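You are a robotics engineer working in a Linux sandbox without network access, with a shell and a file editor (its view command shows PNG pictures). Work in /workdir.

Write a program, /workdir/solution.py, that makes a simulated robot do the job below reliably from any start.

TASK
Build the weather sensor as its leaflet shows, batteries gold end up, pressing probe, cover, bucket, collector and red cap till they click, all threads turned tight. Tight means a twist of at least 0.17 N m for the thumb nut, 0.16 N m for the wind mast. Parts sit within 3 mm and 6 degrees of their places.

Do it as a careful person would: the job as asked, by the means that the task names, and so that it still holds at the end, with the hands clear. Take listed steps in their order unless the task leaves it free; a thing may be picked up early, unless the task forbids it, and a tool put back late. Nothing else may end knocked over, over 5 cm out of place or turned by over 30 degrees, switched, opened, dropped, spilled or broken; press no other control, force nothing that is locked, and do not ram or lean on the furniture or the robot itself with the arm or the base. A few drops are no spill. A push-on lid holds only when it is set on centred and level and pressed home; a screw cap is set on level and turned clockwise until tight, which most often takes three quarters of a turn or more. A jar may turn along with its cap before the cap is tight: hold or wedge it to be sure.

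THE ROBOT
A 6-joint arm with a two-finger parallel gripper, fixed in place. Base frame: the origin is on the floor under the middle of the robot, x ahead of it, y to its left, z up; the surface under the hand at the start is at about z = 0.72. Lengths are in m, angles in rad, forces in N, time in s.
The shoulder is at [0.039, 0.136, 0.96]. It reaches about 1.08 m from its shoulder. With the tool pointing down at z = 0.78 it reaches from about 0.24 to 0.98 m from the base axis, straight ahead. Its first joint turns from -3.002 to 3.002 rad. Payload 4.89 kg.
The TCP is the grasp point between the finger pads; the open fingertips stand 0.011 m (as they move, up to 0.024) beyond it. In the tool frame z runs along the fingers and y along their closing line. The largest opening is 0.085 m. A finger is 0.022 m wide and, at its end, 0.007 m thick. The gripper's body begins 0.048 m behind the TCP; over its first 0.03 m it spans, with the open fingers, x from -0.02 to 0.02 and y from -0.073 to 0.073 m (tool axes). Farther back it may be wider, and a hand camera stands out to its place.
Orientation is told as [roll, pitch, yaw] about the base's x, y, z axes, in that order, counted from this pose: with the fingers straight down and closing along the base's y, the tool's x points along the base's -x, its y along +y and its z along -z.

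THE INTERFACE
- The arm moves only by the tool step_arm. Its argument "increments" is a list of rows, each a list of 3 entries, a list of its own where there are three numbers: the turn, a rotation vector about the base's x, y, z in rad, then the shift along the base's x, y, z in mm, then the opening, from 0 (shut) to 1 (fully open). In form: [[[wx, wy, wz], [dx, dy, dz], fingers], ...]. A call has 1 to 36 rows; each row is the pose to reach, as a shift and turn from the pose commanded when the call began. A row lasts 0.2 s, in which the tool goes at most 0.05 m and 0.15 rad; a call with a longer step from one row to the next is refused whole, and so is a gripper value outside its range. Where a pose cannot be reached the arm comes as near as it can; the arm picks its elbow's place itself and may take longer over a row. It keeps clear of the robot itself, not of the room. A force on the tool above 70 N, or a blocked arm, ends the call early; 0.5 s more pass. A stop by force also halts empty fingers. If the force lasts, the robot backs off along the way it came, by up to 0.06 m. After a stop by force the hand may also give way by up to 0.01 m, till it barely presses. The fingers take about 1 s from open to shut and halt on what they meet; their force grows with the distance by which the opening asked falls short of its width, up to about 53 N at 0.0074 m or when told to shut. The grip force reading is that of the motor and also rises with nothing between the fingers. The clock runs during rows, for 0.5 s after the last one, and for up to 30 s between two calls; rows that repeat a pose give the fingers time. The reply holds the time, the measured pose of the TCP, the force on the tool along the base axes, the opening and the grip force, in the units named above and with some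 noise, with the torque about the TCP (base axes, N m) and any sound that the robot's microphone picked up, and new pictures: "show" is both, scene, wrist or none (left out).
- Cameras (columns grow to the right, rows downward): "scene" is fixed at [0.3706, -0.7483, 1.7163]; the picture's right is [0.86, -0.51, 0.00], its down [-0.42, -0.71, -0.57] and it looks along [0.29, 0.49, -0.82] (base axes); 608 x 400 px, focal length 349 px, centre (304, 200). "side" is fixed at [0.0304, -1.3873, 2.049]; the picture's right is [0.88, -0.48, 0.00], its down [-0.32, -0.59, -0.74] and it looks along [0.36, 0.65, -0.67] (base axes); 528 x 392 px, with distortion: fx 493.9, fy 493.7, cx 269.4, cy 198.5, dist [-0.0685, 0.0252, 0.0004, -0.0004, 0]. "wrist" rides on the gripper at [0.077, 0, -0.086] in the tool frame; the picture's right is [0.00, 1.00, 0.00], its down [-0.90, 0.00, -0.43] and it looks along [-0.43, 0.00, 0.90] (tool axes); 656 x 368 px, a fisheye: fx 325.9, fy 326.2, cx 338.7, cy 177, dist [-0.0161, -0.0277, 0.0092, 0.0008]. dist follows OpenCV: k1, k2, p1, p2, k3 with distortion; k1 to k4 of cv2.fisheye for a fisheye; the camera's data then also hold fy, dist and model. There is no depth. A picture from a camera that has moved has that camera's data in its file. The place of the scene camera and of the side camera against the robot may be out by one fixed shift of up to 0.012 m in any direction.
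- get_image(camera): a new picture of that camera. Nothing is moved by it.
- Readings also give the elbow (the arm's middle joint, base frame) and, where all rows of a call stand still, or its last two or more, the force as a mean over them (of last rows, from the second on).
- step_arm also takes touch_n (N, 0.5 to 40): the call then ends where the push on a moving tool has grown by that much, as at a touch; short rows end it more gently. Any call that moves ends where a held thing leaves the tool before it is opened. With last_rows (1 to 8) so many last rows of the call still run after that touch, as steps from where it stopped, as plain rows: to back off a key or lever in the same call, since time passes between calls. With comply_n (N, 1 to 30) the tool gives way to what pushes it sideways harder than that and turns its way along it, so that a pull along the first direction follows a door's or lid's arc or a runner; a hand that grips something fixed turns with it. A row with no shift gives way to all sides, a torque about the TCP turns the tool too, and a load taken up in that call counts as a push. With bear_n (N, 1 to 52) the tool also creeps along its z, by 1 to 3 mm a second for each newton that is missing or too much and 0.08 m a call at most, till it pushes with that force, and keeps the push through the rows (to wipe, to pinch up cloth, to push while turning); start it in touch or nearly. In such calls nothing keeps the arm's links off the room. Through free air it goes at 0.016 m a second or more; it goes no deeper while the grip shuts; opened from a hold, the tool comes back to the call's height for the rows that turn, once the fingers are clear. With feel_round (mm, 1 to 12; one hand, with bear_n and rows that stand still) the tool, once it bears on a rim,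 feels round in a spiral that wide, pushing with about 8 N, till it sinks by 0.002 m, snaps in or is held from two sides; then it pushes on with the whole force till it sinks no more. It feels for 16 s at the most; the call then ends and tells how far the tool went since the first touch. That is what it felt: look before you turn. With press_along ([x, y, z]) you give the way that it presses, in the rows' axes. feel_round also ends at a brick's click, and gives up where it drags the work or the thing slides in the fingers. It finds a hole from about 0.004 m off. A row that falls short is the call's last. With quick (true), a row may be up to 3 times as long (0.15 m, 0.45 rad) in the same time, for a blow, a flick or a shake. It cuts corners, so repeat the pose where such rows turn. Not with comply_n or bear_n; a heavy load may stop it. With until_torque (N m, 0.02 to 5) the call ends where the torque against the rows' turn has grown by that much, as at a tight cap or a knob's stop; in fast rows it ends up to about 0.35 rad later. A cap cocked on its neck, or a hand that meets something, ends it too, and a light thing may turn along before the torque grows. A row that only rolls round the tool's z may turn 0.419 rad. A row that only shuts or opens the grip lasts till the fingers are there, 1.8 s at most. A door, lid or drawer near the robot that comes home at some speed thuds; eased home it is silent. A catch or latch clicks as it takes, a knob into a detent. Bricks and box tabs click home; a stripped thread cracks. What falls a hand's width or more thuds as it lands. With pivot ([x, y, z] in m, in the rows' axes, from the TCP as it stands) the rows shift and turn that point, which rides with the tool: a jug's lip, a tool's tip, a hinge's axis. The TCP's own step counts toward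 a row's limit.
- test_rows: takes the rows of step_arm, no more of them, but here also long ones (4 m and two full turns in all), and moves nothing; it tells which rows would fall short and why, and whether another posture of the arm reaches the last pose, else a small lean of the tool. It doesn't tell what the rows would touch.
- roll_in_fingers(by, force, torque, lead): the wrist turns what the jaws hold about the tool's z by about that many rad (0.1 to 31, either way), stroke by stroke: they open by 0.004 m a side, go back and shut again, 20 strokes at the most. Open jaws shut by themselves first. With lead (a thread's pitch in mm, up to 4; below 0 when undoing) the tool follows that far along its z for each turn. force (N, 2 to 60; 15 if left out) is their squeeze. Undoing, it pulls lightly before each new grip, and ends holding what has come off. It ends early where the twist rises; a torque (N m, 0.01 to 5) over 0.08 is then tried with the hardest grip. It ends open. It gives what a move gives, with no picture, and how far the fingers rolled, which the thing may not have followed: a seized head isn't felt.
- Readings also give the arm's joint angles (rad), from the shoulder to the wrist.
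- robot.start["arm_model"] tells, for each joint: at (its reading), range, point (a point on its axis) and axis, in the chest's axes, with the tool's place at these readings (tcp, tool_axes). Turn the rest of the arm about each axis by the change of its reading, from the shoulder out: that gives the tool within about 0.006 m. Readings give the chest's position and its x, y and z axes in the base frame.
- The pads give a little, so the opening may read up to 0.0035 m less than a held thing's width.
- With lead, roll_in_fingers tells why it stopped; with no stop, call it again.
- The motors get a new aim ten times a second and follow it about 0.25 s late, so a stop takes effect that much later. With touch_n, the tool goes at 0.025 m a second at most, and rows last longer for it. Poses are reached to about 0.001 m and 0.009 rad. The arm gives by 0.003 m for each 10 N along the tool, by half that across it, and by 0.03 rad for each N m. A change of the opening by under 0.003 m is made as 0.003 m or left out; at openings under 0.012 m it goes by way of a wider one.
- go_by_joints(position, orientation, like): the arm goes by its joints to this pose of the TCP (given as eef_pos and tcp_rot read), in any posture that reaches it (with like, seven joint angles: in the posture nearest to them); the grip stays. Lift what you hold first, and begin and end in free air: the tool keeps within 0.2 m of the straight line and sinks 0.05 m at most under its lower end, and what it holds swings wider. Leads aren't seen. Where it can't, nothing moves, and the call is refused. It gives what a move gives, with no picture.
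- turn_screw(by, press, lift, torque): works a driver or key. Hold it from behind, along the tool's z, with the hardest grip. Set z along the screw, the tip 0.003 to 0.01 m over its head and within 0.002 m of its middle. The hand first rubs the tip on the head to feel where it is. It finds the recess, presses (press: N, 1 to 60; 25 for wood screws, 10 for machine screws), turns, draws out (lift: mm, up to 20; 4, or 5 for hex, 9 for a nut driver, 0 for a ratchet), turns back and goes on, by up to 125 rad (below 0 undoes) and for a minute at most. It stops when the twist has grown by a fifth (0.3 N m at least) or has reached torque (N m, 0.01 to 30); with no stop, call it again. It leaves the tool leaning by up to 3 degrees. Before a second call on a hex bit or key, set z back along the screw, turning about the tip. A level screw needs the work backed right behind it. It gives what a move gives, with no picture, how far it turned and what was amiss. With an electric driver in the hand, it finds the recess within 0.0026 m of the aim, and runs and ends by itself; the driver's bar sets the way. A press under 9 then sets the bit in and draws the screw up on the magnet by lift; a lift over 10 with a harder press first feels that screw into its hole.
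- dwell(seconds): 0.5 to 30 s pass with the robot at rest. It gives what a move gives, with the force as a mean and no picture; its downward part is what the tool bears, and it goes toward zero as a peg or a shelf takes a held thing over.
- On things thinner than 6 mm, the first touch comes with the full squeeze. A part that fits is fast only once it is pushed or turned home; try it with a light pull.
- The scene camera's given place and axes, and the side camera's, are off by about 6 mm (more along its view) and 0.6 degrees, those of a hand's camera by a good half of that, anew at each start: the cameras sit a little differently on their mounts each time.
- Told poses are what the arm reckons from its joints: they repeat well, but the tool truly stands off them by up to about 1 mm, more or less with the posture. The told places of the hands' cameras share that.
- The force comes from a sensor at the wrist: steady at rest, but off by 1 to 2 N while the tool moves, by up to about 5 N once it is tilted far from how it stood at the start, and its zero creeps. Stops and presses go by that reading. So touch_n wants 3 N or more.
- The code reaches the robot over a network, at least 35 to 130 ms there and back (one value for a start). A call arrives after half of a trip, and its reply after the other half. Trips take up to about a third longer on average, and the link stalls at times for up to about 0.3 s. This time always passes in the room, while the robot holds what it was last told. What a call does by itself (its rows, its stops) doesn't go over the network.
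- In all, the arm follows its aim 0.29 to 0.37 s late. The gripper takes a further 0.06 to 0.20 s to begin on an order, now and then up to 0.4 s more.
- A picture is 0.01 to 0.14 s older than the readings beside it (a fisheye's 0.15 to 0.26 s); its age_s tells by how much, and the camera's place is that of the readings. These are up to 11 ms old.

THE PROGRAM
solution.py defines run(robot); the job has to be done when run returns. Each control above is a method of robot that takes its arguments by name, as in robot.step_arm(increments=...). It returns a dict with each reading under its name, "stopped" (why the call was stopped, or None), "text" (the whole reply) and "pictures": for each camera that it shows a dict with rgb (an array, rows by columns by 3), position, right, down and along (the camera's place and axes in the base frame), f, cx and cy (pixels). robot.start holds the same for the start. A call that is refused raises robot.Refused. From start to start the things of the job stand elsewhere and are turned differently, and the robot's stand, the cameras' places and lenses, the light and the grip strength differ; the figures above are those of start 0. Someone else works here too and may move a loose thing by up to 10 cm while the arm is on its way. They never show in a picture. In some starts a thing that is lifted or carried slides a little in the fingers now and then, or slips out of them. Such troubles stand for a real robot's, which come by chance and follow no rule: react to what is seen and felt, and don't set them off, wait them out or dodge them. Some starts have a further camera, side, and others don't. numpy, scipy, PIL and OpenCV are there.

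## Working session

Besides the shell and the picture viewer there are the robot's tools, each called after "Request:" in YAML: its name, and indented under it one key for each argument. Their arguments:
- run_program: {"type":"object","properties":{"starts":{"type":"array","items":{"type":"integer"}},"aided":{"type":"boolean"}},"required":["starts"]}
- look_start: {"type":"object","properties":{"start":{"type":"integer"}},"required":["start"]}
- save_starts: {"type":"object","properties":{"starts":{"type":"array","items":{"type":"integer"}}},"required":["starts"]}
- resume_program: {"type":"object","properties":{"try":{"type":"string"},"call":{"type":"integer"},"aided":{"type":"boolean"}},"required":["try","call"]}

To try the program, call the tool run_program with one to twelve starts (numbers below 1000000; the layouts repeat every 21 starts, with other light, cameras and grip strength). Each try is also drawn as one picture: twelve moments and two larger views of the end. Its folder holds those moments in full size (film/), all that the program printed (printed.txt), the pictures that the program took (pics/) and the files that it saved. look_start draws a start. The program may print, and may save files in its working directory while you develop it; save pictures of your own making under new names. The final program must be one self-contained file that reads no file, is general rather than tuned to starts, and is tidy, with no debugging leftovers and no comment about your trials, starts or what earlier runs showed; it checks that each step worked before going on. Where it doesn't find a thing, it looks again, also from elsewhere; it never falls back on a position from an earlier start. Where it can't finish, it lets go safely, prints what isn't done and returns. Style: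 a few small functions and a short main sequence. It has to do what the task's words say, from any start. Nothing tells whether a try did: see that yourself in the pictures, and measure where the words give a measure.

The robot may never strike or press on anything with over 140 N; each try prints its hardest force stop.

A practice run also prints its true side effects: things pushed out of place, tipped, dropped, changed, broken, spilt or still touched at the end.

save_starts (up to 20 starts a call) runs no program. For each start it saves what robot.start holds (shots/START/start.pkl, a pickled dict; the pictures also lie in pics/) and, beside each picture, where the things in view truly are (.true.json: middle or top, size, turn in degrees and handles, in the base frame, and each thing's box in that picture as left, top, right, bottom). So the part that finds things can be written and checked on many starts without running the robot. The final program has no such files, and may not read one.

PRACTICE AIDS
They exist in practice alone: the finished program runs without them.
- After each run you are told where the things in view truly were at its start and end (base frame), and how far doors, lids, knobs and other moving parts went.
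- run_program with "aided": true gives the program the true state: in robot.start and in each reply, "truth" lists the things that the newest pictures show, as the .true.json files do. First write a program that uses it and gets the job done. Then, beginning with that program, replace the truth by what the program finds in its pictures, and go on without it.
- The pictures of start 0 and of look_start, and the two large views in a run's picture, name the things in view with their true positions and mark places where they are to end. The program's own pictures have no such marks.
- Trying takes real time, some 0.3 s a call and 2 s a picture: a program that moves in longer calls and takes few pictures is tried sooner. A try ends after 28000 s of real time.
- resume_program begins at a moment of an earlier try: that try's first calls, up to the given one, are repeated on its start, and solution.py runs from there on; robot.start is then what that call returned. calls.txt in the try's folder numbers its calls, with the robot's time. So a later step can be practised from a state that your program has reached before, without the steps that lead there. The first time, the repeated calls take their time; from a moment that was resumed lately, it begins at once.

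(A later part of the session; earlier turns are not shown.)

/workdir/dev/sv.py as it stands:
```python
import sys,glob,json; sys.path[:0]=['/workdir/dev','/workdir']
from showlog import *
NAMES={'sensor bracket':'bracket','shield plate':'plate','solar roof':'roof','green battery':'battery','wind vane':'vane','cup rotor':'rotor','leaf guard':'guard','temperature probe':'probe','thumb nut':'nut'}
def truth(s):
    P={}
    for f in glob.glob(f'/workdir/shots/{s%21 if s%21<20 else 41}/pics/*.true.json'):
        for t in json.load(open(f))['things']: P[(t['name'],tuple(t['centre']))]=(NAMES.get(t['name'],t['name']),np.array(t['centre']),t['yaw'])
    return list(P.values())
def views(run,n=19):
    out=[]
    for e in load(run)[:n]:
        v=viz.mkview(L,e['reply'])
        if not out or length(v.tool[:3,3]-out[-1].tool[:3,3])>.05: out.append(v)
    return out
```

View /workdir/v/a.png

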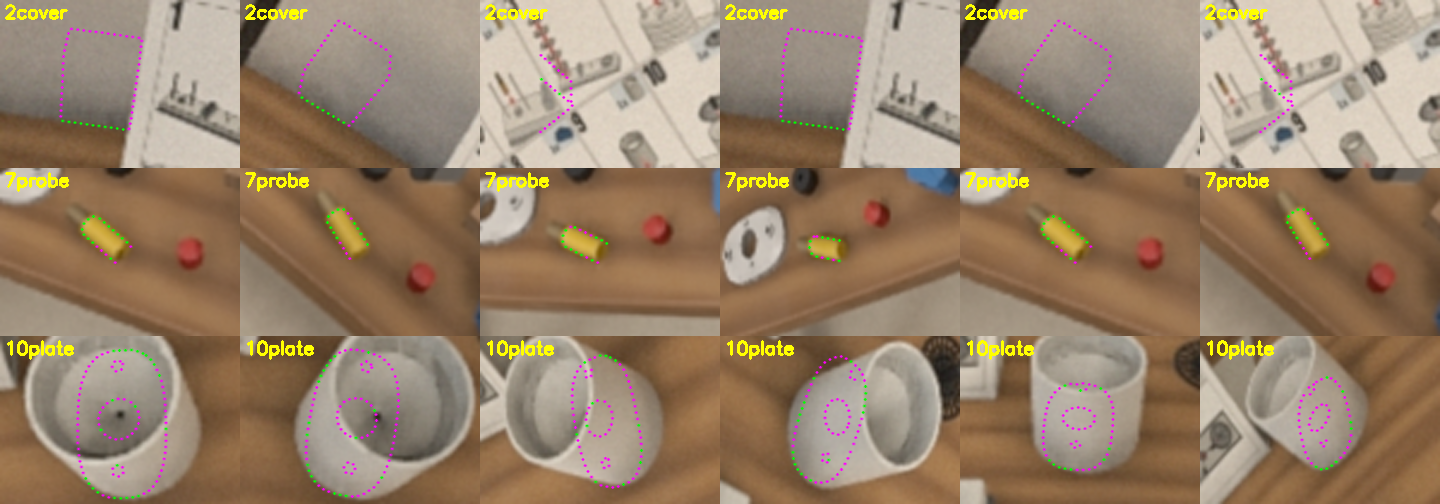

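```bash
cd /workdir && ls && cat build.sh && wc -l src/* dev/*.py && cat src/a_geometry.py src/b_shapes.py
```

```text
build.sh
cam.py
dev
pics
runs
shots
solution.py
src
start0
survey.py
v
#!/bin/bash
# usage: build.sh out.py [extra files]
out=$1; shift
cat /workdir/src/[a-y]_*.py "$@" > $out
   160 src/a_geometry.py
   125 src/b_shapes.py
   106 src/c_arm.py
   139 src/d_camera.py
   157 src/e_find.py
   207 src/f_plan.py
    89 src/g_handle.py
    44 dev/base.py
    23 dev/d1.py
    85 dev/dimfit.py
    42 dev/dims.py
     7 dev/dry.py
    33 dev/e2.py
    33 dev/e3.py
    80 dev/e4.py
    26 dev/f1.py
    58 dev/f2.py
    18 dev/fake.py
     3 dev/hs.py
   983 dev/lib.py
    10 dev/m10.py
    11 dev/m4.py
    11 dev/m5.py
    27 dev/m6.py
    22 dev/m7.py
     9 dev/m8.py
    21 dev/m9.py
    21 dev/showlog.py
    52 dev/spy.py
     1 dev/st.py
     6 dev/state.py
    14 dev/sv.py
    10 dev/t1.py
    13 dev/t2.py
    23 dev/viz.py
    40 dev/w0.py
  2709 total
"""Builds the weather sensor of the leaflet.

Every thing is modelled as a few convex pieces. The models serve to find the things in the wrist
camera's pictures, to measure their poses from their outlines, and to keep the arm clear of them.
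"""
from functools import cache, cached_property
from itertools import islice, product
from typing import NamedTuple

import cv2
import numpy as np
from scipy.spatial import ConvexHull
from scipy.spatial.transform import Rotation

MM, DEG = 1e-3, np.pi / 180
X, Y, Z = np.eye(3)


class Trouble(Exception):
    """A step that did not work out."""


# ---------------------------------------------------------------- poses (4 x 4 matrices, metres)

def shift(*offset):
    pose = np.eye(4)
    pose[:3, 3] = np.ravel(offset)
    return pose


def turn(rotvec):
    pose = np.eye(4)
    pose[:3, :3] = cv2.Rodrigues(np.asarray(rotvec, float))[0]
    return pose


def inverse(pose):
    return np.linalg.inv(pose)


def carry(pose, points):
    return points @ pose[:3, :3].T + pose[:3, 3]


def nudge(pose, step):
    """The pose shifted by step[:3] and turned about its own origin by step[3:], in base axes."""
    moved = turn(step[3:]) @ pose
    moved[:3, 3] = pose[:3, 3] + step[:3]
    return moved


def gap(start, end):
    """The step that nudges start to end."""
    rotvec = Rotation.from_matrix(end[:3, :3] @ start[:3, :3].T).as_rotvec()
    return np.r_[end[:3, 3] - start[:3, 3], rotvec]


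def length(vectors):
    return np.linalg.norm(vectors, axis=-1)


def unit(vectors):
    return vectors / (length(vectors)[..., None] + 1e-12)


def depth_within(corners, spots):
    """How far spots of the plane lie within the convex hull of some corners (below 0: outside)."""
    hull = cv2.convexHull(np.float32(corners))
    return np.array([cv2.pointPolygonTest(hull, spot, True) for spot in spots.tolist()])


def raised(pose, height):
    return shift(0, 0, height) @ pose


def backed(tool, distance):
    return tool @ shift(0, 0, -distance)


# ---------------------------------------------------------------- solids

class Piece:
    """A convex solid of one colour, given by its corners in mm."""

    def __init__(self, colour, *corners):
        self.colour = colour
        self.points = np.vstack(corners) * MM
        hull = ConvexHull(self.points)
        self.planes, self.volume = np.unique(hull.equations.round(7), axis=0), hull.volume
        self.middle = (self.points.min(0) + self.points.max(0)) / 2
        self.radius = length(self.points - self.middle).max()

    def entry(self, origin, rays):
        """How far each ray goes till it enters the piece (inf where it misses)."""
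        depth = np.full(len(rays), np.inf)
        to = self.middle - origin
        near = np.flatnonzero(to @ to - np.maximum(rays @ to, 0) ** 2 < self.radius ** 2)
        if len(near):
            slope = rays[near] @ self.planes[:, :3].T + 1e-12
            cross = -(self.planes @ np.r_[origin, 1]) / slope
            enter = np.where(slope < 0, cross, 0).max(1)
            leave = np.where(slope > 0, cross, np.inf).min(1)
            depth[near] = np.where(enter < leave, enter, np.inf)
        return depth


class Body:
    """A shape (a list of pieces) at a pose."""

    def __init__(self, kind, pieces, pose):
        self.kind, self.pieces, self.pose = kind, pieces, pose

    def at(self, pose):
        return Body(self.kind, self.pieces, pose)

    @cached_property
    def corners(self):
        return [carry(self.pose, piece.points) for piece in self.pieces]

    @cached_property
    def points(self):
        return np.vstack(self.corners)

    @cached_property
    def middle(self):
        return carry(self.pose, np.mean([piece.middle for piece in self.pieces], axis=0))

    @cached_property
    def solids(self):
        back = inverse(self.pose)
        return [(corners, piece.planes @ back) for corners, piece in zip(self.corners, self.pieces)]

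    @cached_property
    def bounds(self):
        return np.array([(corners.min(0), corners.max(0)) for corners in self.corners])


def first_hit(origin, rays, bodies):
    """For each ray the number of the first piece on its way, among all pieces (-1 for none)."""
    depth, number, count = np.full(len(rays), np.inf), np.full(len(rays), -1), 0
    for body in bodies:
        start, along = carry(inverse(body.pose), origin), rays @ body.pose[:3, :3]
        for piece in body.pieces:
            entry = piece.entry(start, along)
            closer = entry < depth
            depth[closer], number[closer] = entry[closer], count
            count += 1
    return number


def clearance(these, those, enough=0.02):
    """A lower bound of the distance between two groups of bodies, up to what is enough."""
    def beyond(a, b):
        return ((a[0] @ b[1][:, :3].T).min(0) + b[1][:, 3]).max()

    a, b = (np.vstack([body.bounds for body in group]) for group in (these, those))
    apart = np.maximum(a[:, None, 0] - b[None, :, 1], b[None, :, 0] - a[:, None, 1]).max(2)
    a, b = ([solid for body in group for solid in body.solids] for group in (these, those))
    return min([enough] + [max(apart[i, j], beyond(a[i], b[j]), beyond(b[j], a[i]))
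                           for i, j in np.argwhere(apart < enough)])


# ---------------------------------------------------------------- shapes (mm, upright, foot at 0)

def oval(a, b, z, at=(0, 0), power=2.0, corners=40):
    angle = np.arange(corners) * 2 * np.pi / corners
    c, s = np.cos(angle), np.sin(angle)
    return np.c_[at[0] + a * np.sign(c) * abs(c) ** (2 / power),
                 at[1] + b * np.sign(s) * abs(s) ** (2 / power), np.full(corners, z)]


def lathe(*profile, at=(0, 0), corners=32):
    """Corners of a round solid through (radius, height) pairs."""
    return np.vstack([oval(r, r, z, at, corners=corners) for r, z in profile])


def hole(radius, z, at=(0, 0), colour='hole'):
    """The mouth of a hole in a top face."""
    return Piece(colour, lathe((radius, z), (radius, z + 0.05), at=at, corners=24))


def both(value):
    return -value, value


def box(xs, ys, zs):
    return np.array(list(product(xs, ys, zs)), float)


def slab(x, y, zs, rounding):
    """Corners of a box with rounded edges."""
    core = box(both(x - rounding), both(y - rounding), (zs[0] + rounding, zs[1] - rounding))
    outward = np.sign(core - core.mean(0))[:, None] * unit(box((0, 1), (0, 1), (0, 1))[1:])
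    return (core[:, None] + rounding * outward).reshape(-1, 3)


def dish(top):
    return Piece('white', oval(48, 28.1, 0, power=2.77), oval(48, 28.1, 6.7, power=2.77),
                 oval(43.7, 23.8, top, power=2.77))


def rotor_arm(angle):
    cup = lathe(*[(14.8 * np.cos(a), 14.8 * np.sin(a)) for a in (0, .4, .8, 1.2, 1.5)], corners=16)
    cup = carry(shift(50, 2.7, 17.3) @ turn(90 * DEG * X), cup)
    return [Piece('black', carry(turn(angle * Z), corners))
            for corners in (box((0, 37), both(1.6), (15.7, 18.9)), cup)]


SHAPES = {
    'bracket': [Piece('grey', slab(195.1, 55.1, (1.7, 14.6), 3.8)),
                Piece('white', slab(190, 48, (6.6, 39.8), 4.2)),
                Piece('grey', lathe((11.9, 40), (11.9, 48), at=(-135, 0))),
                Piece('grey', box((-48, -22), both(32.9), (40, 65.4))),
                *[hole(7.7, 65.4, (-35, y)) for y in (-21, 0, 21)],
                Piece('grey', lathe((39.2, 40), (39.2, 45), (36.8, 48.8), at=(134.8, 0))),
                hole(33, 48.8, (134.8, 0), 'mixed'),
                Piece('mixed', lathe((5, 40), (5, 57), at=(37, 0))),
                *[Piece('mixed', lathe((3, 40), (3, 142), at=(x, 0))) for x in (-169, -101)]],
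    'probe': [Piece('yellow', lathe((6.6, 0), (7.9, 1.7), (7.9, 34.2))),
              Piece('mixed', lathe((6.8, 34.2), (6.8, 54)))],
    'plate': [dish(11.3), hole(13.2, 11.3),
              *[Piece('white', lathe((6.5, 11.3), (6.5, 14.8), at=(x, 0))) for x in both(34)],
              *[hole(3.6, 14.8, (x, 0)) for x in both(34)]],
    'roof': [dish(13.7), Piece('navy', box(both(17.8), both(14.8), (13.7, 13.8))),
             *[hole(3.6, 13.7, (x, 0)) for x in both(34)]],
    'nut': [Piece('black', lathe((8, 0), (12.3, 3.1), (12.3, 15.2))), hole(3.1, 15.2)],
    'battery': [Piece('green', lathe((6, 0), (7, 1.8), (7, 36.4))),
                Piece('yellow', lathe((7.1, 36.4), (7.1, 47.9))), hole(7.1, 47.9, colour='grey')],
    'cover': [Piece('grey', slab(36.7, 16.8, (0, 56.2), 2)), Piece('hole', box(both(34), both(14), (-0.05, 0)))],
    'bucket': [Piece('blue', box(both(26), both(11), (0, 8))), Piece('blue', box(both(1), both(11), (8, 26))),
               *[Piece('blue', box(both(26), ys, (8, 15.1)), box([0], ys, [27.1])) for ys in ((-11, -9), (9, 11))]],
    'collector': [Piece('white', lathe((43.1, 0), (42.9, 85.3), corners=56))],
    'guard': [Piece('black', lathe((38.8, 0), (38.8, 2.2))), Piece('black', lathe((7, 2.2), (7, 27)))],
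    'mast': [Piece('grey', lathe((15, 0), (15, 21.8), (11, 28.5))),
             Piece('grey', lathe((11, 28.5), (11, 130))),
             Piece('mixed', lathe((5.5, 130), (5.5, 157))), Piece('mixed', lathe((3, 157), (3, 209)))],
    'vane': [Piece('black', lathe((10.9, 0), (10.9, 25.4))), hole(6.2, 25.4),
             Piece('black', box((-34.5, 42), both(2), (9, 15.8))),
             Piece('yellow', carry(shift(0, 0, 12.4) @ turn(90 * DEG * Y),
                                   lathe((6.6, -34.5), (6.6, -52.4), (0.5, -68.5)))),
             Piece('red', box([42], both(1.5), (9.4, 15.4)), box((56, 83.6), both(1.5), (0.7, 24.1)))],
    'rotor': [Piece('black', lathe((10.6, 0), (10.6, 43.6))), hole(3.6, 43.6),
              *[piece for third in range(3) for piece in rotor_arm(120 * DEG * third)]],
    'cap': [Piece('red', lathe((8.8, 0), (8.8, 13), (3.9, 18.2)))],
    'block': [Piece('mixed', box(both(60), both(16.5), (0, 18))), *[hole(8, 18, (x, 0)) for x in (-43, 0, 43)]],
    'leaflet': [Piece('white', box(both(210), (0, 1), [0]), box(both(210), (150, 151), [285])),
                Piece('white', box(both(210), (3, 150), (0, 5)))],
    'table': [Piece('wood', box(both(2000), both(2000), (-50, 0)))],
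    'stand': [Piece('black', box((-140, 165), (-225, 145), (0, 805))),
              Piece('black', lathe((45, 805), (45, 1600), at=(-95, -180), corners=12))],
}


# The turn in degrees after which a part looks the same again; round parts are tried every 15.
PERIODS = dict(plate=180, roof=180, cover=180, bucket=180, block=180, rotor=120, vane=360, bracket=360, leaflet=360)


def thing(kind, pose):
    return Body(kind, SHAPES[kind], pose)


def tip(width):
    """How far the fingertips stand beyond the TCP at an opening."""
    return np.interp(width / MM, [25, 40, 56, 70, 85], [24, 22.6, 19.7, 16.2, 11.1]) * MM


@cache
def hand_shape(width):
    """The gripper in the tool frame at an opening in mm: fingers, links, body and camera."""
    def ys(side, inner, outer):
        return side * (width / 2 + inner), side * (width / 2 + outer)

    end = tip(width * MM) / MM
    return [*[Piece('hand', box(both(11), ys(side, 0, 7), [end]),
                    box(both(11), ys(side, 0, 14), (end - 16, end - 40))) for side in both(1)],
            *[Piece('hand', box(both(20), ys(side, 2, 31), (end - 58, end - 43)),
                    box(both(20), (side * 5, side * (63 + width / 8)), (-97, -70))) for side in both(1)],
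            Piece('hand', box(both(20), both(38), (-80, -48))),
            Piece('hand', lathe((42, -295), (42, -110), (38, -78), corners=16)),
            Piece('hand', box((-62, 0), both(20), (-125, -78))),
            Piece('hand', box((64, 96), both(16), (-116, -88)), box([40], both(10), (-150, -120)))]


def hand(tool, width, pieces=slice(None)):
    return Body('hand', hand_shape(round(width / MM))[pieces], tool)
```

```bash
cd /workdir && cat src/c_arm.py src/d_camera.py
```

```text
# ---------------------------------------------------------------- the arm

SHOULDER = np.array([0.06, 0, 0.96])
UPPER, FORE, SIDE, WRIST, FLANGE = 0.425, 0.392, 0.134, 0.1, 0.242
JOINT_LIMITS = np.array([(-2.6, -1.2, 0.14, 0.9, 0.4, -2.93), (2.6, 1.9, 2.75, 4.2, 2.7, 2.93)])
DOWN = np.diag([-1.0, 1, -1, 1])
FULL_OPENING = 0.0853
ROW = np.array([0.045, 0.135])
LINKS = [[Piece('arm', carry(turn(90 * DEG * X), lathe((65, -205), (65, -70), corners=12)),
                lathe((58, 0), (58, 480), at=(0, 138), corners=12))],
         [Piece('arm', lathe((60, -55), (45, 430), at=(0, 7), corners=12)),
          Piece('arm', carry(shift(0, 0, 392) @ turn(-90 * DEG * X), lathe((45, -60), (45, 130), corners=12)))],
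         [Piece('arm', carry(shift(0, 134, 0) @ turn(90 * DEG * Y), lathe((45, -60), (45, 100), corners=12)))]]


def frames(joints):
    """The poses of upper arm, forearm, wrist and tool."""
    upper = shift(SHOULDER) @ turn(joints[0] * Z) @ turn(joints[1] * Y)
    fore = upper @ shift(0, 0, UPPER) @ turn(joints[2] * Y)
    wrist = fore @ shift(0, 0, FORE) @ turn(-joints[3] * Y)
    flange = wrist @ shift(WRIST, SIDE, 0) @ turn((np.pi / 2 - joints[4]) * X) @ turn(-joints[5] * Z)
    return upper, fore, wrist, flange @ DOWN @ shift(0, 0, FLANGE)


def joints_for(tool):
    """The joint angles that put the tool at a pose with the elbow up, or None."""
    x, y, z = backed(tool, FLANGE)[:3, 3] - SHOULDER
    if np.hypot(x, y) < 1.5 * SIDE:
        return None
    swing = np.arctan2(y, x) - np.arcsin(SIDE / np.hypot(x, y))
    r = turn(-swing * Z) @ tool @ DOWN
    pitch, lean, roll = np.arctan2(r[0, 2], r[2, 2]), np.arccos(np.clip(-r[1, 2], -1, 1)), np.arctan2(r[1, 0], r[1, 1])
    out, up = np.sqrt(x * x + y * y - SIDE ** 2) - WRIST * np.cos(pitch), z + WRIST * np.sin(pitch)
    elbow = np.arccos(np.clip((out ** 2 + up ** 2 - UPPER ** 2 - FORE ** 2) / (2 * UPPER * FORE), -1, 1))
    lift = np.arctan2(out, up) - np.arctan2(FORE * np.sin(elbow), UPPER + FORE * np.cos(elbow))
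    joints = np.array([swing, lift, elbow, lift + elbow - pitch, lean, -roll])
    return joints if np.all((JOINT_LIMITS[0] < joints) & (joints < JOINT_LIMITS[1])) else None


def sweep(start, end):
    """Joint angles from start to end, so close together that each makes one row."""
    count = 1
    while True:
        way = np.linspace(start, end, count + 1)
        tools = [frames(joints)[3] for joints in way]
        longest = max((length(gap(a, b).reshape(2, 3)) / ROW).max() for a, b in zip(tools, tools[1:]))
        if longest <= 1:
            return list(way[1:])
        count = int(count * longest) + 1


class Arm:
    """Moves the robot and keeps track of the pose that it was last told."""

    def __init__(self, robot):
        self.robot, self.reading = robot, robot.start
        self.aim, self.asked, self.clicked = self.pose, FULL_OPENING, False

    @property
    def pose(self):
        pose = shift(self.reading['eef_pos'])
        pose[:3, :3] = Rotation.from_euler('xyz', self.reading['tcp_rot']).as_matrix()
        return pose @ DOWN

    @property
    def joints(self):
        return np.delete(self.reading['joint angles'], 2)

    @property
    def width(self):
        return self.reading['opening']

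    def note(self, reading):
        """Takes in the reply to a call that leaves the aim where the tool is."""
        self.reading = reading
        self.aim = self.pose
        return reading['text']

    def follow(self, poses, width=None, **options):
        """Runs through the poses, a row each. Returns why it stopped early, or None."""
        self.asked = self.asked if width is None else width
        fingers = float(np.clip(self.asked / FULL_OPENING, 0, 1))
        while poses:
            steps = [gap(self.aim, pose) for pose in poses[:36]]
            count = next((i for i, step in enumerate(steps) if length(step[3:]) > 2.9), len(steps))
            rows = [[step[3:].tolist(), (step[:3] / MM).tolist(), fingers] for step in steps[:count]]
            self.reading = self.robot.step_arm(increments=rows, **options)
            self.aim, poses = poses[count - 1], poses[count:]
            self.clicked |= 'snap' in self.reading['text']
            if self.reading['stopped'] or 'out of reach' in self.reading['text']:
                self.note(self.reading)
                return self.reading['stopped'] or 'out of reach'
        if length(gap(self.aim, self.pose)[:3]) > 2.5 * MM and length(self.reading['wrist_force']) < 4:
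            self.note(self.reading)
        return None

    def line(self, goal, pace=ROW[0], width=None, **options):
        """Goes straight to a pose, by pace metres a row."""
        step = gap(self.aim, goal)
        count = int((length(step.reshape(2, 3)) / (pace, ROW[1])).max()) + 1
        return self.follow([nudge(self.aim, step * (i + 1) / count) for i in range(count)], width, **options)

    def grip(self, width):
        return self.follow([self.aim] * 2, width)


# ---------------------------------------------------------------- measuring by outlines

PALETTE = dict(wood=(128, 90, 56), white=(200, 192, 177), grey=(100, 100, 97), black=(37, 35, 32),
               green=(42, 72, 36), yellow=(190, 150, 42), red=(130, 42, 30), blue=(48, 92, 135),
               navy=(41, 45, 64), hole=(20, 18, 16), mixed=(140, 114, 84), shade=(58, 42, 28))
CONTRAST = np.array([[0.2, 0.2, 0.2], [0.7, -0.7, 0], [0, 0.7, -0.7]], np.float32)
ON_TABLE = np.array([20 * MM, 20 * MM, 0, 0, 0, 20 * DEG])
IN_FINGERS = np.array([3 * MM, 1 * MM, 2 * MM, 0.3 * DEG, 4 * DEG, 4 * DEG])
MOUNTING = np.array([3 * MM] * 3 + [0.4 * DEG] * 3)


class View:
    """A picture of the wrist camera, with the hand that hides a part of it."""

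    mount = np.eye(4)

    def __init__(self, reading, tool):
        self.picture = picture = reading['pictures']['wrist']
        self.told = shift(picture['position'])
        axes = np.c_[picture['right'], picture['down'], picture['along']]
        self.told[:3, :3] = Rotation.from_matrix(axes).as_matrix()
        self.focal, self.centre = np.array([picture['f'], picture['fy']]), np.array([picture['cx'], picture['cy']])
        self.tool = tool
        self.hand = hand(tool, reading['opening'], slice(5))
        self.contrast = picture['rgb'].astype(np.float32) @ CONTRAST.T

    @property
    def pose(self):
        return self.told @ View.mount

    def bend(self, angle):
        return np.polyval([*self.picture['dist'][::-1], 1], angle * angle)

    def pixels(self, points, pose=None):
        local = carry(inverse(self.pose if pose is None else pose), points)
        off_axis = np.hypot(local[..., 0], local[..., 1]) + 1e-12
        angle = np.minimum(np.arctan2(off_axis, local[..., 2]), 1.4)
        return local[..., :2] * (angle * self.bend(angle) / off_axis)[..., None] * self.focal + self.centre

    def rays(self, pixels):
        flat = (pixels - self.centre) / self.focal
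        angle = length(flat)
        for _ in range(5):
            angle = length(flat) / self.bend(angle)
        return np.c_[unit(flat) * np.sin(angle)[:, None], np.cos(angle)] @ self.pose[:3, :3].T

    def shows(self, pixels):
        size = np.array(self.contrast.shape[1::-1])
        return np.all((pixels > 4) & (pixels < size - 5), -1) & (length((pixels - self.centre) / self.focal) < 0.9)

    def pieces_at(self, pixels, bodies):
        """The number and the colour of the piece that each pixel should show."""
        bodies = [*bodies, self.hand]
        number = first_hit(self.pose[:3, 3], self.rays(pixels), bodies)
        return number, np.array([piece.colour for body in bodies for piece in body.pieces] + ['wood'])[number]


def silhouette(view, corners):
    """Points on the outline of a convex piece, their pixels, and the outward normals there."""
    sight = corners - view.pose[:3, 3]
    along = unit(sight.mean(0))
    across = unit(np.cross(along, [0.3, 0.5, 0.8]))
    flat = sight @ np.c_[across, np.cross(along, across)] / (sight @ along)[:, None]
    ring = cv2.convexHull((1000 * flat).astype(np.float32), returnPoints=False).ravel()
    ring = np.r_[ring, ring[0]]
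    walked = np.r_[0, np.cumsum(length(np.diff(unit(sight[ring]), axis=0)))] * view.focal[0]
    stops = np.arange(1.0, walked[-1], 2.5)
    points, ahead = (np.transpose([np.interp(stops + extra, walked, axis) for axis in corners[ring].T])
                     for extra in (0, 0.01))
    pixels = view.pixels(points)
    return points, pixels, unit(view.pixels(ahead) - pixels)[:, ::-1] * (1, -1)


def outline(view, body, others):
    """The visible outline of a body: points, pixels, normals and the step in colour across it."""
    parts = [silhouette(view, corners) for corners in body.corners]
    own = np.concatenate([np.full(len(part[0]), number) for number, part in enumerate(parts)])
    points, pixels, normals = (np.vstack(column) for column in zip(*parts))
    (number, inside), (_, outside), (_, beyond) = (
        view.pieces_at(pixels + out * normals, [body, *others]) for out in (-0.4, 0.4, 2.5))
    keep = ((number == own) & (inside != outside) & (outside == beyond) & (inside != 'mixed')
            & (outside != 'hand') & view.shows(pixels))
    step = np.array([np.subtract(PALETTE[a], PALETTE[b]) for a, b in zip(inside[keep], outside[keep])])
    return points[keep], pixels[keep], normals[keep], unit(step.reshape(-1, 3) @ CONTRAST.T)


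def edge_offsets(view, pixels, normals, steps, reach):
    """How far along each normal the picture has its edge (nan where it has none)."""
    way = np.arange(-reach - 2, reach + 2.01, 0.5)
    at = (pixels[:, None] + way[:, None] * normals[:, None]).astype(np.float32)
    profile = np.einsum('nsc,nc->ns', cv2.remap(view.contrast, at, None, cv2.INTER_LINEAR), steps)
    drop, way = profile[:, :-5] + profile[:, 1:-4] - profile[:, 4:-1] - profile[:, 5:], way[:-5] + 1.25
    best = np.argmax((drop * np.exp(-0.5 * (way / reach) ** 2))[:, 1:-1], 1) + 1
    before, peak, after = (drop[np.arange(len(best)), best + k] for k in (-1, 0, 1))
    offset = way[best] + 0.25 * (after - before) / np.maximum(2 * peak - before - after, 1e-6)
    return np.where(peak >= np.maximum(np.maximum(before, after), 8), offset, np.nan)


def fit(body, views, others, play=ON_TABLE, frame=None, reaches=(10, 7, 4, 2, 2), mounting=0 * MOUNTING):
    """Moves a body till its outline lies on the pictures' edges; returns it and the share that does.

    play is how far it may be off along and about the axes of frame; mounting the same for the camera.
    """
    frame = shift(body.middle) if frame is None else frame
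    spread, first, mount = np.r_[play, mounting], body.pose, View.mount
    free, state = np.flatnonzero(spread), np.zeros(12)

    def placed(state):
        steps = (state * spread).reshape(2, 6)
        return frame @ nudge(np.eye(4), steps[0]) @ inverse(frame) @ first, mount @ nudge(np.eye(4), steps[1])

    def misses(state):
        pose, camera = placed(state)
        return np.concatenate([np.sum((view.pixels(carry(pose, points), view.told @ camera) - edges) * normals, 1)
                               for view, points, edges, normals in found])

    for reach in reaches:
        found = []
        for view in views:
            points, pixels, normals, steps = outline(view, body, others)
            if len(points):
                edges = pixels + edge_offsets(view, pixels, normals, steps, reach)[:, None] * normals
                found.append((view, carry(inverse(body.pose), points), edges, normals))
        if not found:
            return body, 0.0
        miss = misses(state)
        seen = np.isfinite(miss)
        slopes = np.array([(misses(state + 1e-3 * np.eye(12)[i]) - miss)[seen] / 1e-3 for i in free])
        change = np.zeros(len(free))
        for _ in range(8):
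            weights = 1 / (1 + ((miss[seen] + change @ slopes) / (0.25 * reach)) ** 2) ** 2
            change = -np.linalg.solve((slopes * weights) @ slopes.T + np.eye(len(free)),
                                      (slopes * weights) @ miss[seen] + state[free])
        state[free] += change
        pose, View.mount = placed(state)
        body = body.at(pose)
    return body, np.sum(abs(misses(state)) < 1) / (len(miss) + 10)
```

```bash
cd /workdir && cat src/e_find.py dev/d1.py dev/two.sh dev/hs.py
```

```text
# ---------------------------------------------------------------- finding things on the table

HUES = [colour for colour in PALETTE if colour != 'hole']
SHADED = {('white', 'grey'): 0.7, ('grey', 'black'): 0.4, ('green', 'black'): 0.2, ('black', 'shade'): 0.7,
          ('mixed', 'grey'): 1.0, ('mixed', 'white'): 0.5, ('wood', 'shade'): 0.4, ('wood', 'mixed'): 0.3}
SURE, LIKELY = 0.8, 0.3
CELL = 3 * MM
GRID = np.stack(np.meshgrid(np.arange(-0.2, 1.35, CELL), np.arange(-1.1, 1.1, CELL)), -1)

# The ways that a part can lie besides upright, as turns in degrees about its x and y.
RESTS = dict(probe=[(0, 90)], mast=[(0, 91.8)], bucket=[(90, 0)], cover=[(90, 0), (0, 90), (180, 0)])


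def tones(rgb):
    """Red against green, green against blue, and brightness, all as logarithms."""
    return np.log(np.float32(rgb) + 8) @ np.float32([[1, 0, 1 / 3], [-1, 1, 1 / 3], [0, -1, 1 / 3]])


def colour_shares(views):
    """How likely each pixel of each view shows each hue. The table's wood sets the white balance."""
    pictures = [tones(cv2.GaussianBlur(view.picture['rgb'], (3, 3), 0)) for view in views]
    samples = np.array(pictures)[:, ::4, ::4].reshape(-1, 3)
    samples = samples[samples[:, 2] > np.median(samples[:, 2]) - 0.6]
    warmth = samples[:, :2].sum(1)
    wood = np.median(samples[warmth > np.percentile(warmth, 88)], 0)
    for _ in range(3):
        wood = np.median(samples[length((samples - wood)[:, :2]) < 0.15], 0)
    hues = tones([PALETTE[hue] for hue in HUES]) - tones(PALETTE['wood'])
    shading = np.float32([[SHADED.get((hue, seen), hue == seen) for hue in HUES] for seen in HUES])
    for picture in pictures:
        picture -= wood
        wooden = np.float32(length(picture[..., :2]) < 0.15)
        light, weight = (cv2.blur(layer, (91, 91)) for layer in (picture[..., 2] * wooden, wooden))
        picture[..., 2] -= light / (weight + 0.02)
        likely = (1 + (((picture[:, :, None] - hues) / np.float32([0.12, 0.15, 0.3])) ** 2).sum(-1) / 4) ** -4
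        yield likely / likely.sum(-1, keepdims=True) @ shading


def clear_sight(view):
    """The pixels of a view that the hand leaves free."""
    height, width = view.contrast.shape[:2]
    pixels = np.stack(np.meshgrid(np.arange(width), np.arange(height)), -1)[2::4, 2::4]
    free = view.shows(pixels) & (view.pieces_at(pixels.reshape(-1, 2), [])[0] < 0).reshape(pixels.shape[:2])
    return cv2.resize(cv2.erode(np.float32(free), None), (width, height))


def attitudes(kind, level):
    """A part in every way that it may lie on the table, around the base's axis."""
    for rest in [(0, 0), *RESTS.get(kind, [])]:
        body = thing(kind, turn(np.r_[rest, 0] * DEG))
        period = 360 if any(rest) else PERIODS.get(kind, 1)
        for yaw in range(0, period, 5 if np.ptp(body.points) > 0.15 else 15):
            yield body.at(turn(yaw * DEG * Z) @ shift(*-body.middle[:2], level - body.points[:, 2].min()) @ body.pose)


def templates(body):
    """The height at which a body is best told by its colours, and a filter for each patch of one hue."""
    main = np.argmax([piece.volume * (piece.colour != 'mixed') for piece in body.pieces])
    low, high = body.bounds[main, :, 2]
    half = int(abs(body.points[:, :2]).max() / CELL) + 5
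    drawing = np.zeros((2 * half + 1, 2 * half + 1), np.uint8)
    for piece, corners in zip(body.pieces, body.corners):
        if piece.colour != 'mixed' and corners[:, 2].min() < (high + low) / 2 + 8 * MM and corners[:, 2].max() > low:
            hull = cv2.convexHull(np.int32(16 * (corners[:, :2] / CELL + half)))
            cv2.fillConvexPoly(drawing, hull, 1 + HUES.index(piece.colour.replace('hole', 'black')), shift=4)
    inside = np.uint8(drawing > 0)
    ring = cv2.dilate(inside, None, iterations=3) - cv2.dilate(inside, None)
    filters = []
    for hue in range(len(HUES)):
        count, labels = cv2.connectedComponents(np.uint8(drawing == 1 + hue))
        filters += [(hue, patch / patch.sum() - 0.6 * ring / ring.sum())
                    for label in range(1, count) if (patch := labels == label).sum() > 0.19 * inside.sum()]
    return (low + high) / 2, filters


class Survey:
    """Views of the table from several sides, laid over each other."""

    def __init__(self, views, level):
        self.views, self.level, self.layers = views, level, {}
        self.shares = [np.dstack([shares, np.ones_like(shares[..., 0])]) * clear_sight(view)[..., None]
                       for view, shares in zip(views, colour_shares(views))]

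    def layer(self, height):
        """For each hue, the share of the views that show it at each spot of a level plane."""
        step = round((height - self.level) / (6 * MM))
        if step not in self.layers:
            points = np.dstack([GRID, np.full(GRID.shape[:2], self.level + step * 6 * MM)])
            total = 0
            for view, shares in zip(self.views, self.shares):
                weight = np.float32(np.sum((points - view.pose[:3, 3]) ** 2, -1, keepdims=True) ** -2)
                total += weight * cv2.remap(shares, np.float32(view.pixels(points)), None, cv2.INTER_LINEAR)
            self.layers[step] = np.moveaxis(total[..., :-1] / (total[..., -1:] + 1), -1, 0).copy()
        return self.layers[step]

    def table_edge(self):
        wood = cv2.morphologyEx(np.uint8(self.layer(self.level)[0] > 0.6), cv2.MORPH_OPEN, np.ones((9, 9)))
        _, labels, stats, _ = cv2.connectedComponentsWithStats(wood)
        return cv2.convexHull(np.float32(GRID[labels == 1 + np.argmax(stats[1:, cv2.CC_STAT_AREA])]))[:, 0]

    def best_views(self, body, others):
        """The views that show most of a body's outline."""
        near = sorted(self.views, key=lambda view: length(view.pose[:3, 3] - body.middle))[:12]
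        near = [view for view in near if view.shows(view.pixels(body.points)).any()]
        return sorted(near, key=lambda view: -len(outline(view, body, others)[0]))[:5]

    def agreement(self, body, others):
        """How much better the colours in the views are explained with a body than without it."""
        gain, count = 0, 20
        for view, shares in zip(self.views, self.shares):
            spots = view.pixels(body.points)
            if view.shows(spots).any():
                stride = 1 + int(np.ptp(spots, axis=0).max() / 40)
                (left, top), (right, bottom) = np.int32([spots.min(0), spots.max(0) + 1])
                pixels = np.mgrid[left:right:stride, top:bottom:stride].reshape(2, -1).T
                pixels = pixels[view.shows(pixels)]
                (number, colours), (_, without) = (view.pieces_at(pixels, group) for group in ([body, *others], others))
                own = (number >= 0) & (number < len(body.pieces))
                seen = shares[pixels[own, 1], pixels[own, 0], :-1] * stride ** 2
                for sign, names in ((1, colours[own, None]), (-1, without[own, None])):
                    gain += sign * np.sum(seen * (np.where(names == 'hole', 'black', names) == HUES))
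                count += own.sum() * stride ** 2
        return gain / count

    def matches(self, kind, count, known, edge):
        """The likeliest things of a kind besides the known ones, as (merit, body), the best first."""
        bodies = list(attitudes(kind, self.level))
        free = 1 - cv2.dilate(covered([corners for body in known for corners in body.corners]), None, iterations=3)
        scores = np.array([np.min([cv2.filter2D(self.layer(height)[hue] * free, -1, kernel)
                                   for hue, kernel in filters], 0) for height, filters in map(templates, bodies)])
        scores *= cv2.erode(covered([edge]), None, iterations=5)
        found = []
        for _ in range(count + 2):
            peaks = scores.max((1, 2))
            leads = [bodies[i].at(shift(*GRID.reshape(-1, 2)[scores[i].argmax()], 0) @ bodies[i].pose)
                     for i in np.argsort(-peaks)[:8] if peaks[i] > max(0.05, 0.75 * peaks.max())]
            if leads:
                found.append(max((self.verify(lead, known) for lead in leads), key=lambda match: match[0]))
                known = known + [found[-1][1]] * int(found[-1][0] > SURE)
                scores *= 1 - cv2.dilate(covered([found[-1][1].points]), None, iterations=3)
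        return sorted(found, key=lambda match: -match[0])

    def verify(self, body, known):
        others = [other for other in known if clearance([body], [other], 0.15) < 0.15]
        body, share = fit(body, self.best_views(body, others), others, reaches=(7, 4, 2))
        overlaps = any(clearance([body], [other]) < -5 * MM for other in others)
        return share + self.agreement(body, others) - overlaps, body


def covered(groups):
    """The spots of the grid that lie under the convex hull of any group of corners."""
    mask = np.zeros(GRID.shape[:2], np.float32)
    for corners in groups:
        cv2.fillConvexPoly(mask, cv2.convexHull(np.int32(np.rint((corners[:, :2] - GRID[0, 0]) / CELL))), 1)
    return mask
import sys,time; sys.path.insert(0,'/workdir/dev')
from sv import *
KINDS=dict(bracket=1,leaflet=1,roof=1,plate=5,collector=1,mast=1,cover=1,rotor=1,guard=1,vane=1,bucket=1,probe=1,nut=2,battery=3,cap=1,block=1)
for run in sys.argv[1:]:
    s=int(run.split('start')[1]); t0=time.time(); View.mount=np.eye(4)
    V=views(run); S=Survey(V,.72); edge=S.table_edge(); b=S.matches('bracket',1,[],edge)[0][1]; b,q=fit(b,V,[],ON_TABLE,mounting=MOUNTING); S=Survey(V,.72); known=[]; T=truth(s); line=[]
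    for need in (SURE,-9):
      for k,n in KINDS.items():
        n-=sum(b.kind==k for b in known)
        if not n: continue
        F=S.matches(k,n,known,edge); G=[f for f in F[:n] if f[0]>need]; known+=[f[1] for f in G]
        err=[min([length(c[:2]-(f[1].middle if k=='probe' else f[1].pose[:3,3])[:2])*1e3 for kk,c,y in T if kk==k],default=0) for f in G]
        if G or need<0: line.append(f"{k[:4].upper() if need<0 else k[:4]} {G[-1][0]*100 if G else 0:.0f}"+(f"/{F[n][0]*100:.0f}" if len(F)>n and F[n][0]>.1 else '')+(f" ERR{max(err):.0f}" if max(err,default=0)>15 else '')+(' MISS' if len(G)<n and need<0 else ''))
    g=(inverse(known[0].pose)@known[-1].pose); line.append(f'{known[-1].kind} at {(g[:2,3]*1e3).round()} {np.arctan2(g[1,0],g[0,0])/DEG:.0f}')
    print(s,len(V),f'{time.time()-t0:.0f}s',', '.join(line),flush=True)
    pickle.dump(dict(things=[(b.kind,b.pose) for b in known],edge=edge,mount=View.mount),open(f'/workdir/v/world{s}.pkl','wb'))
    lay=S.layer(.732); im=np.einsum('kyx,kc->yxc',lay,np.float32([PALETTE[h] for h in HUES])).clip(0,255).astype(np.uint8).copy(); im=cv2.resize(im,None,fx=2,fy=2)
    px=lambda P:np.int32(((P[:,:2]-GRID[0,0])/CELL+.25)*2)
    cv2.polylines(im,[px(edge)],1,(255,255,0))
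    for b in known:
        for c in b.corners: cv2.polylines(im,[cv2.convexHull(px(c))],1,(0,255,0))
        cv2.putText(im,b.kind[:4],tuple(px(b.middle[None])[0]+6),0,.5,(255,255,0))
    x,y,w,h=cv2.boundingRect(px(edge)); cv2.imwrite(f'/workdir/v/o{s}.png',im[max(y-20,0):y+h+20,max(x-20,0):x+w+20,::-1])
#!/bin/bash
# two.sh script args... : runs script on the args, two at a time
export OMP_NUM_THREADS=1 OPENBLAS_NUM_THREADS=1; s=$1; shift
printf '%s\n' "$@" | xargs -P2 -n1 python $s 2>&1 | tail -${TAIL:-40} | cut -c1-${CUT:-420}
import cv2,numpy as np,sys
a=[cv2.imread(f'/workdir/v/o{s}.png') for s in sys.argv[1:]]; H=max(x.shape[0] for x in a); im=np.hstack([np.pad(x,((0,H-x.shape[0]),(0,0),(0,0))) for x in a]); f=min(1,1500/im.shape[1],900/im.shape[0])
cv2.imwrite('/workdir/v/a.png',cv2.resize(im,None,fx=f,fy=f,interpolation=cv2.INTER_AREA))
```

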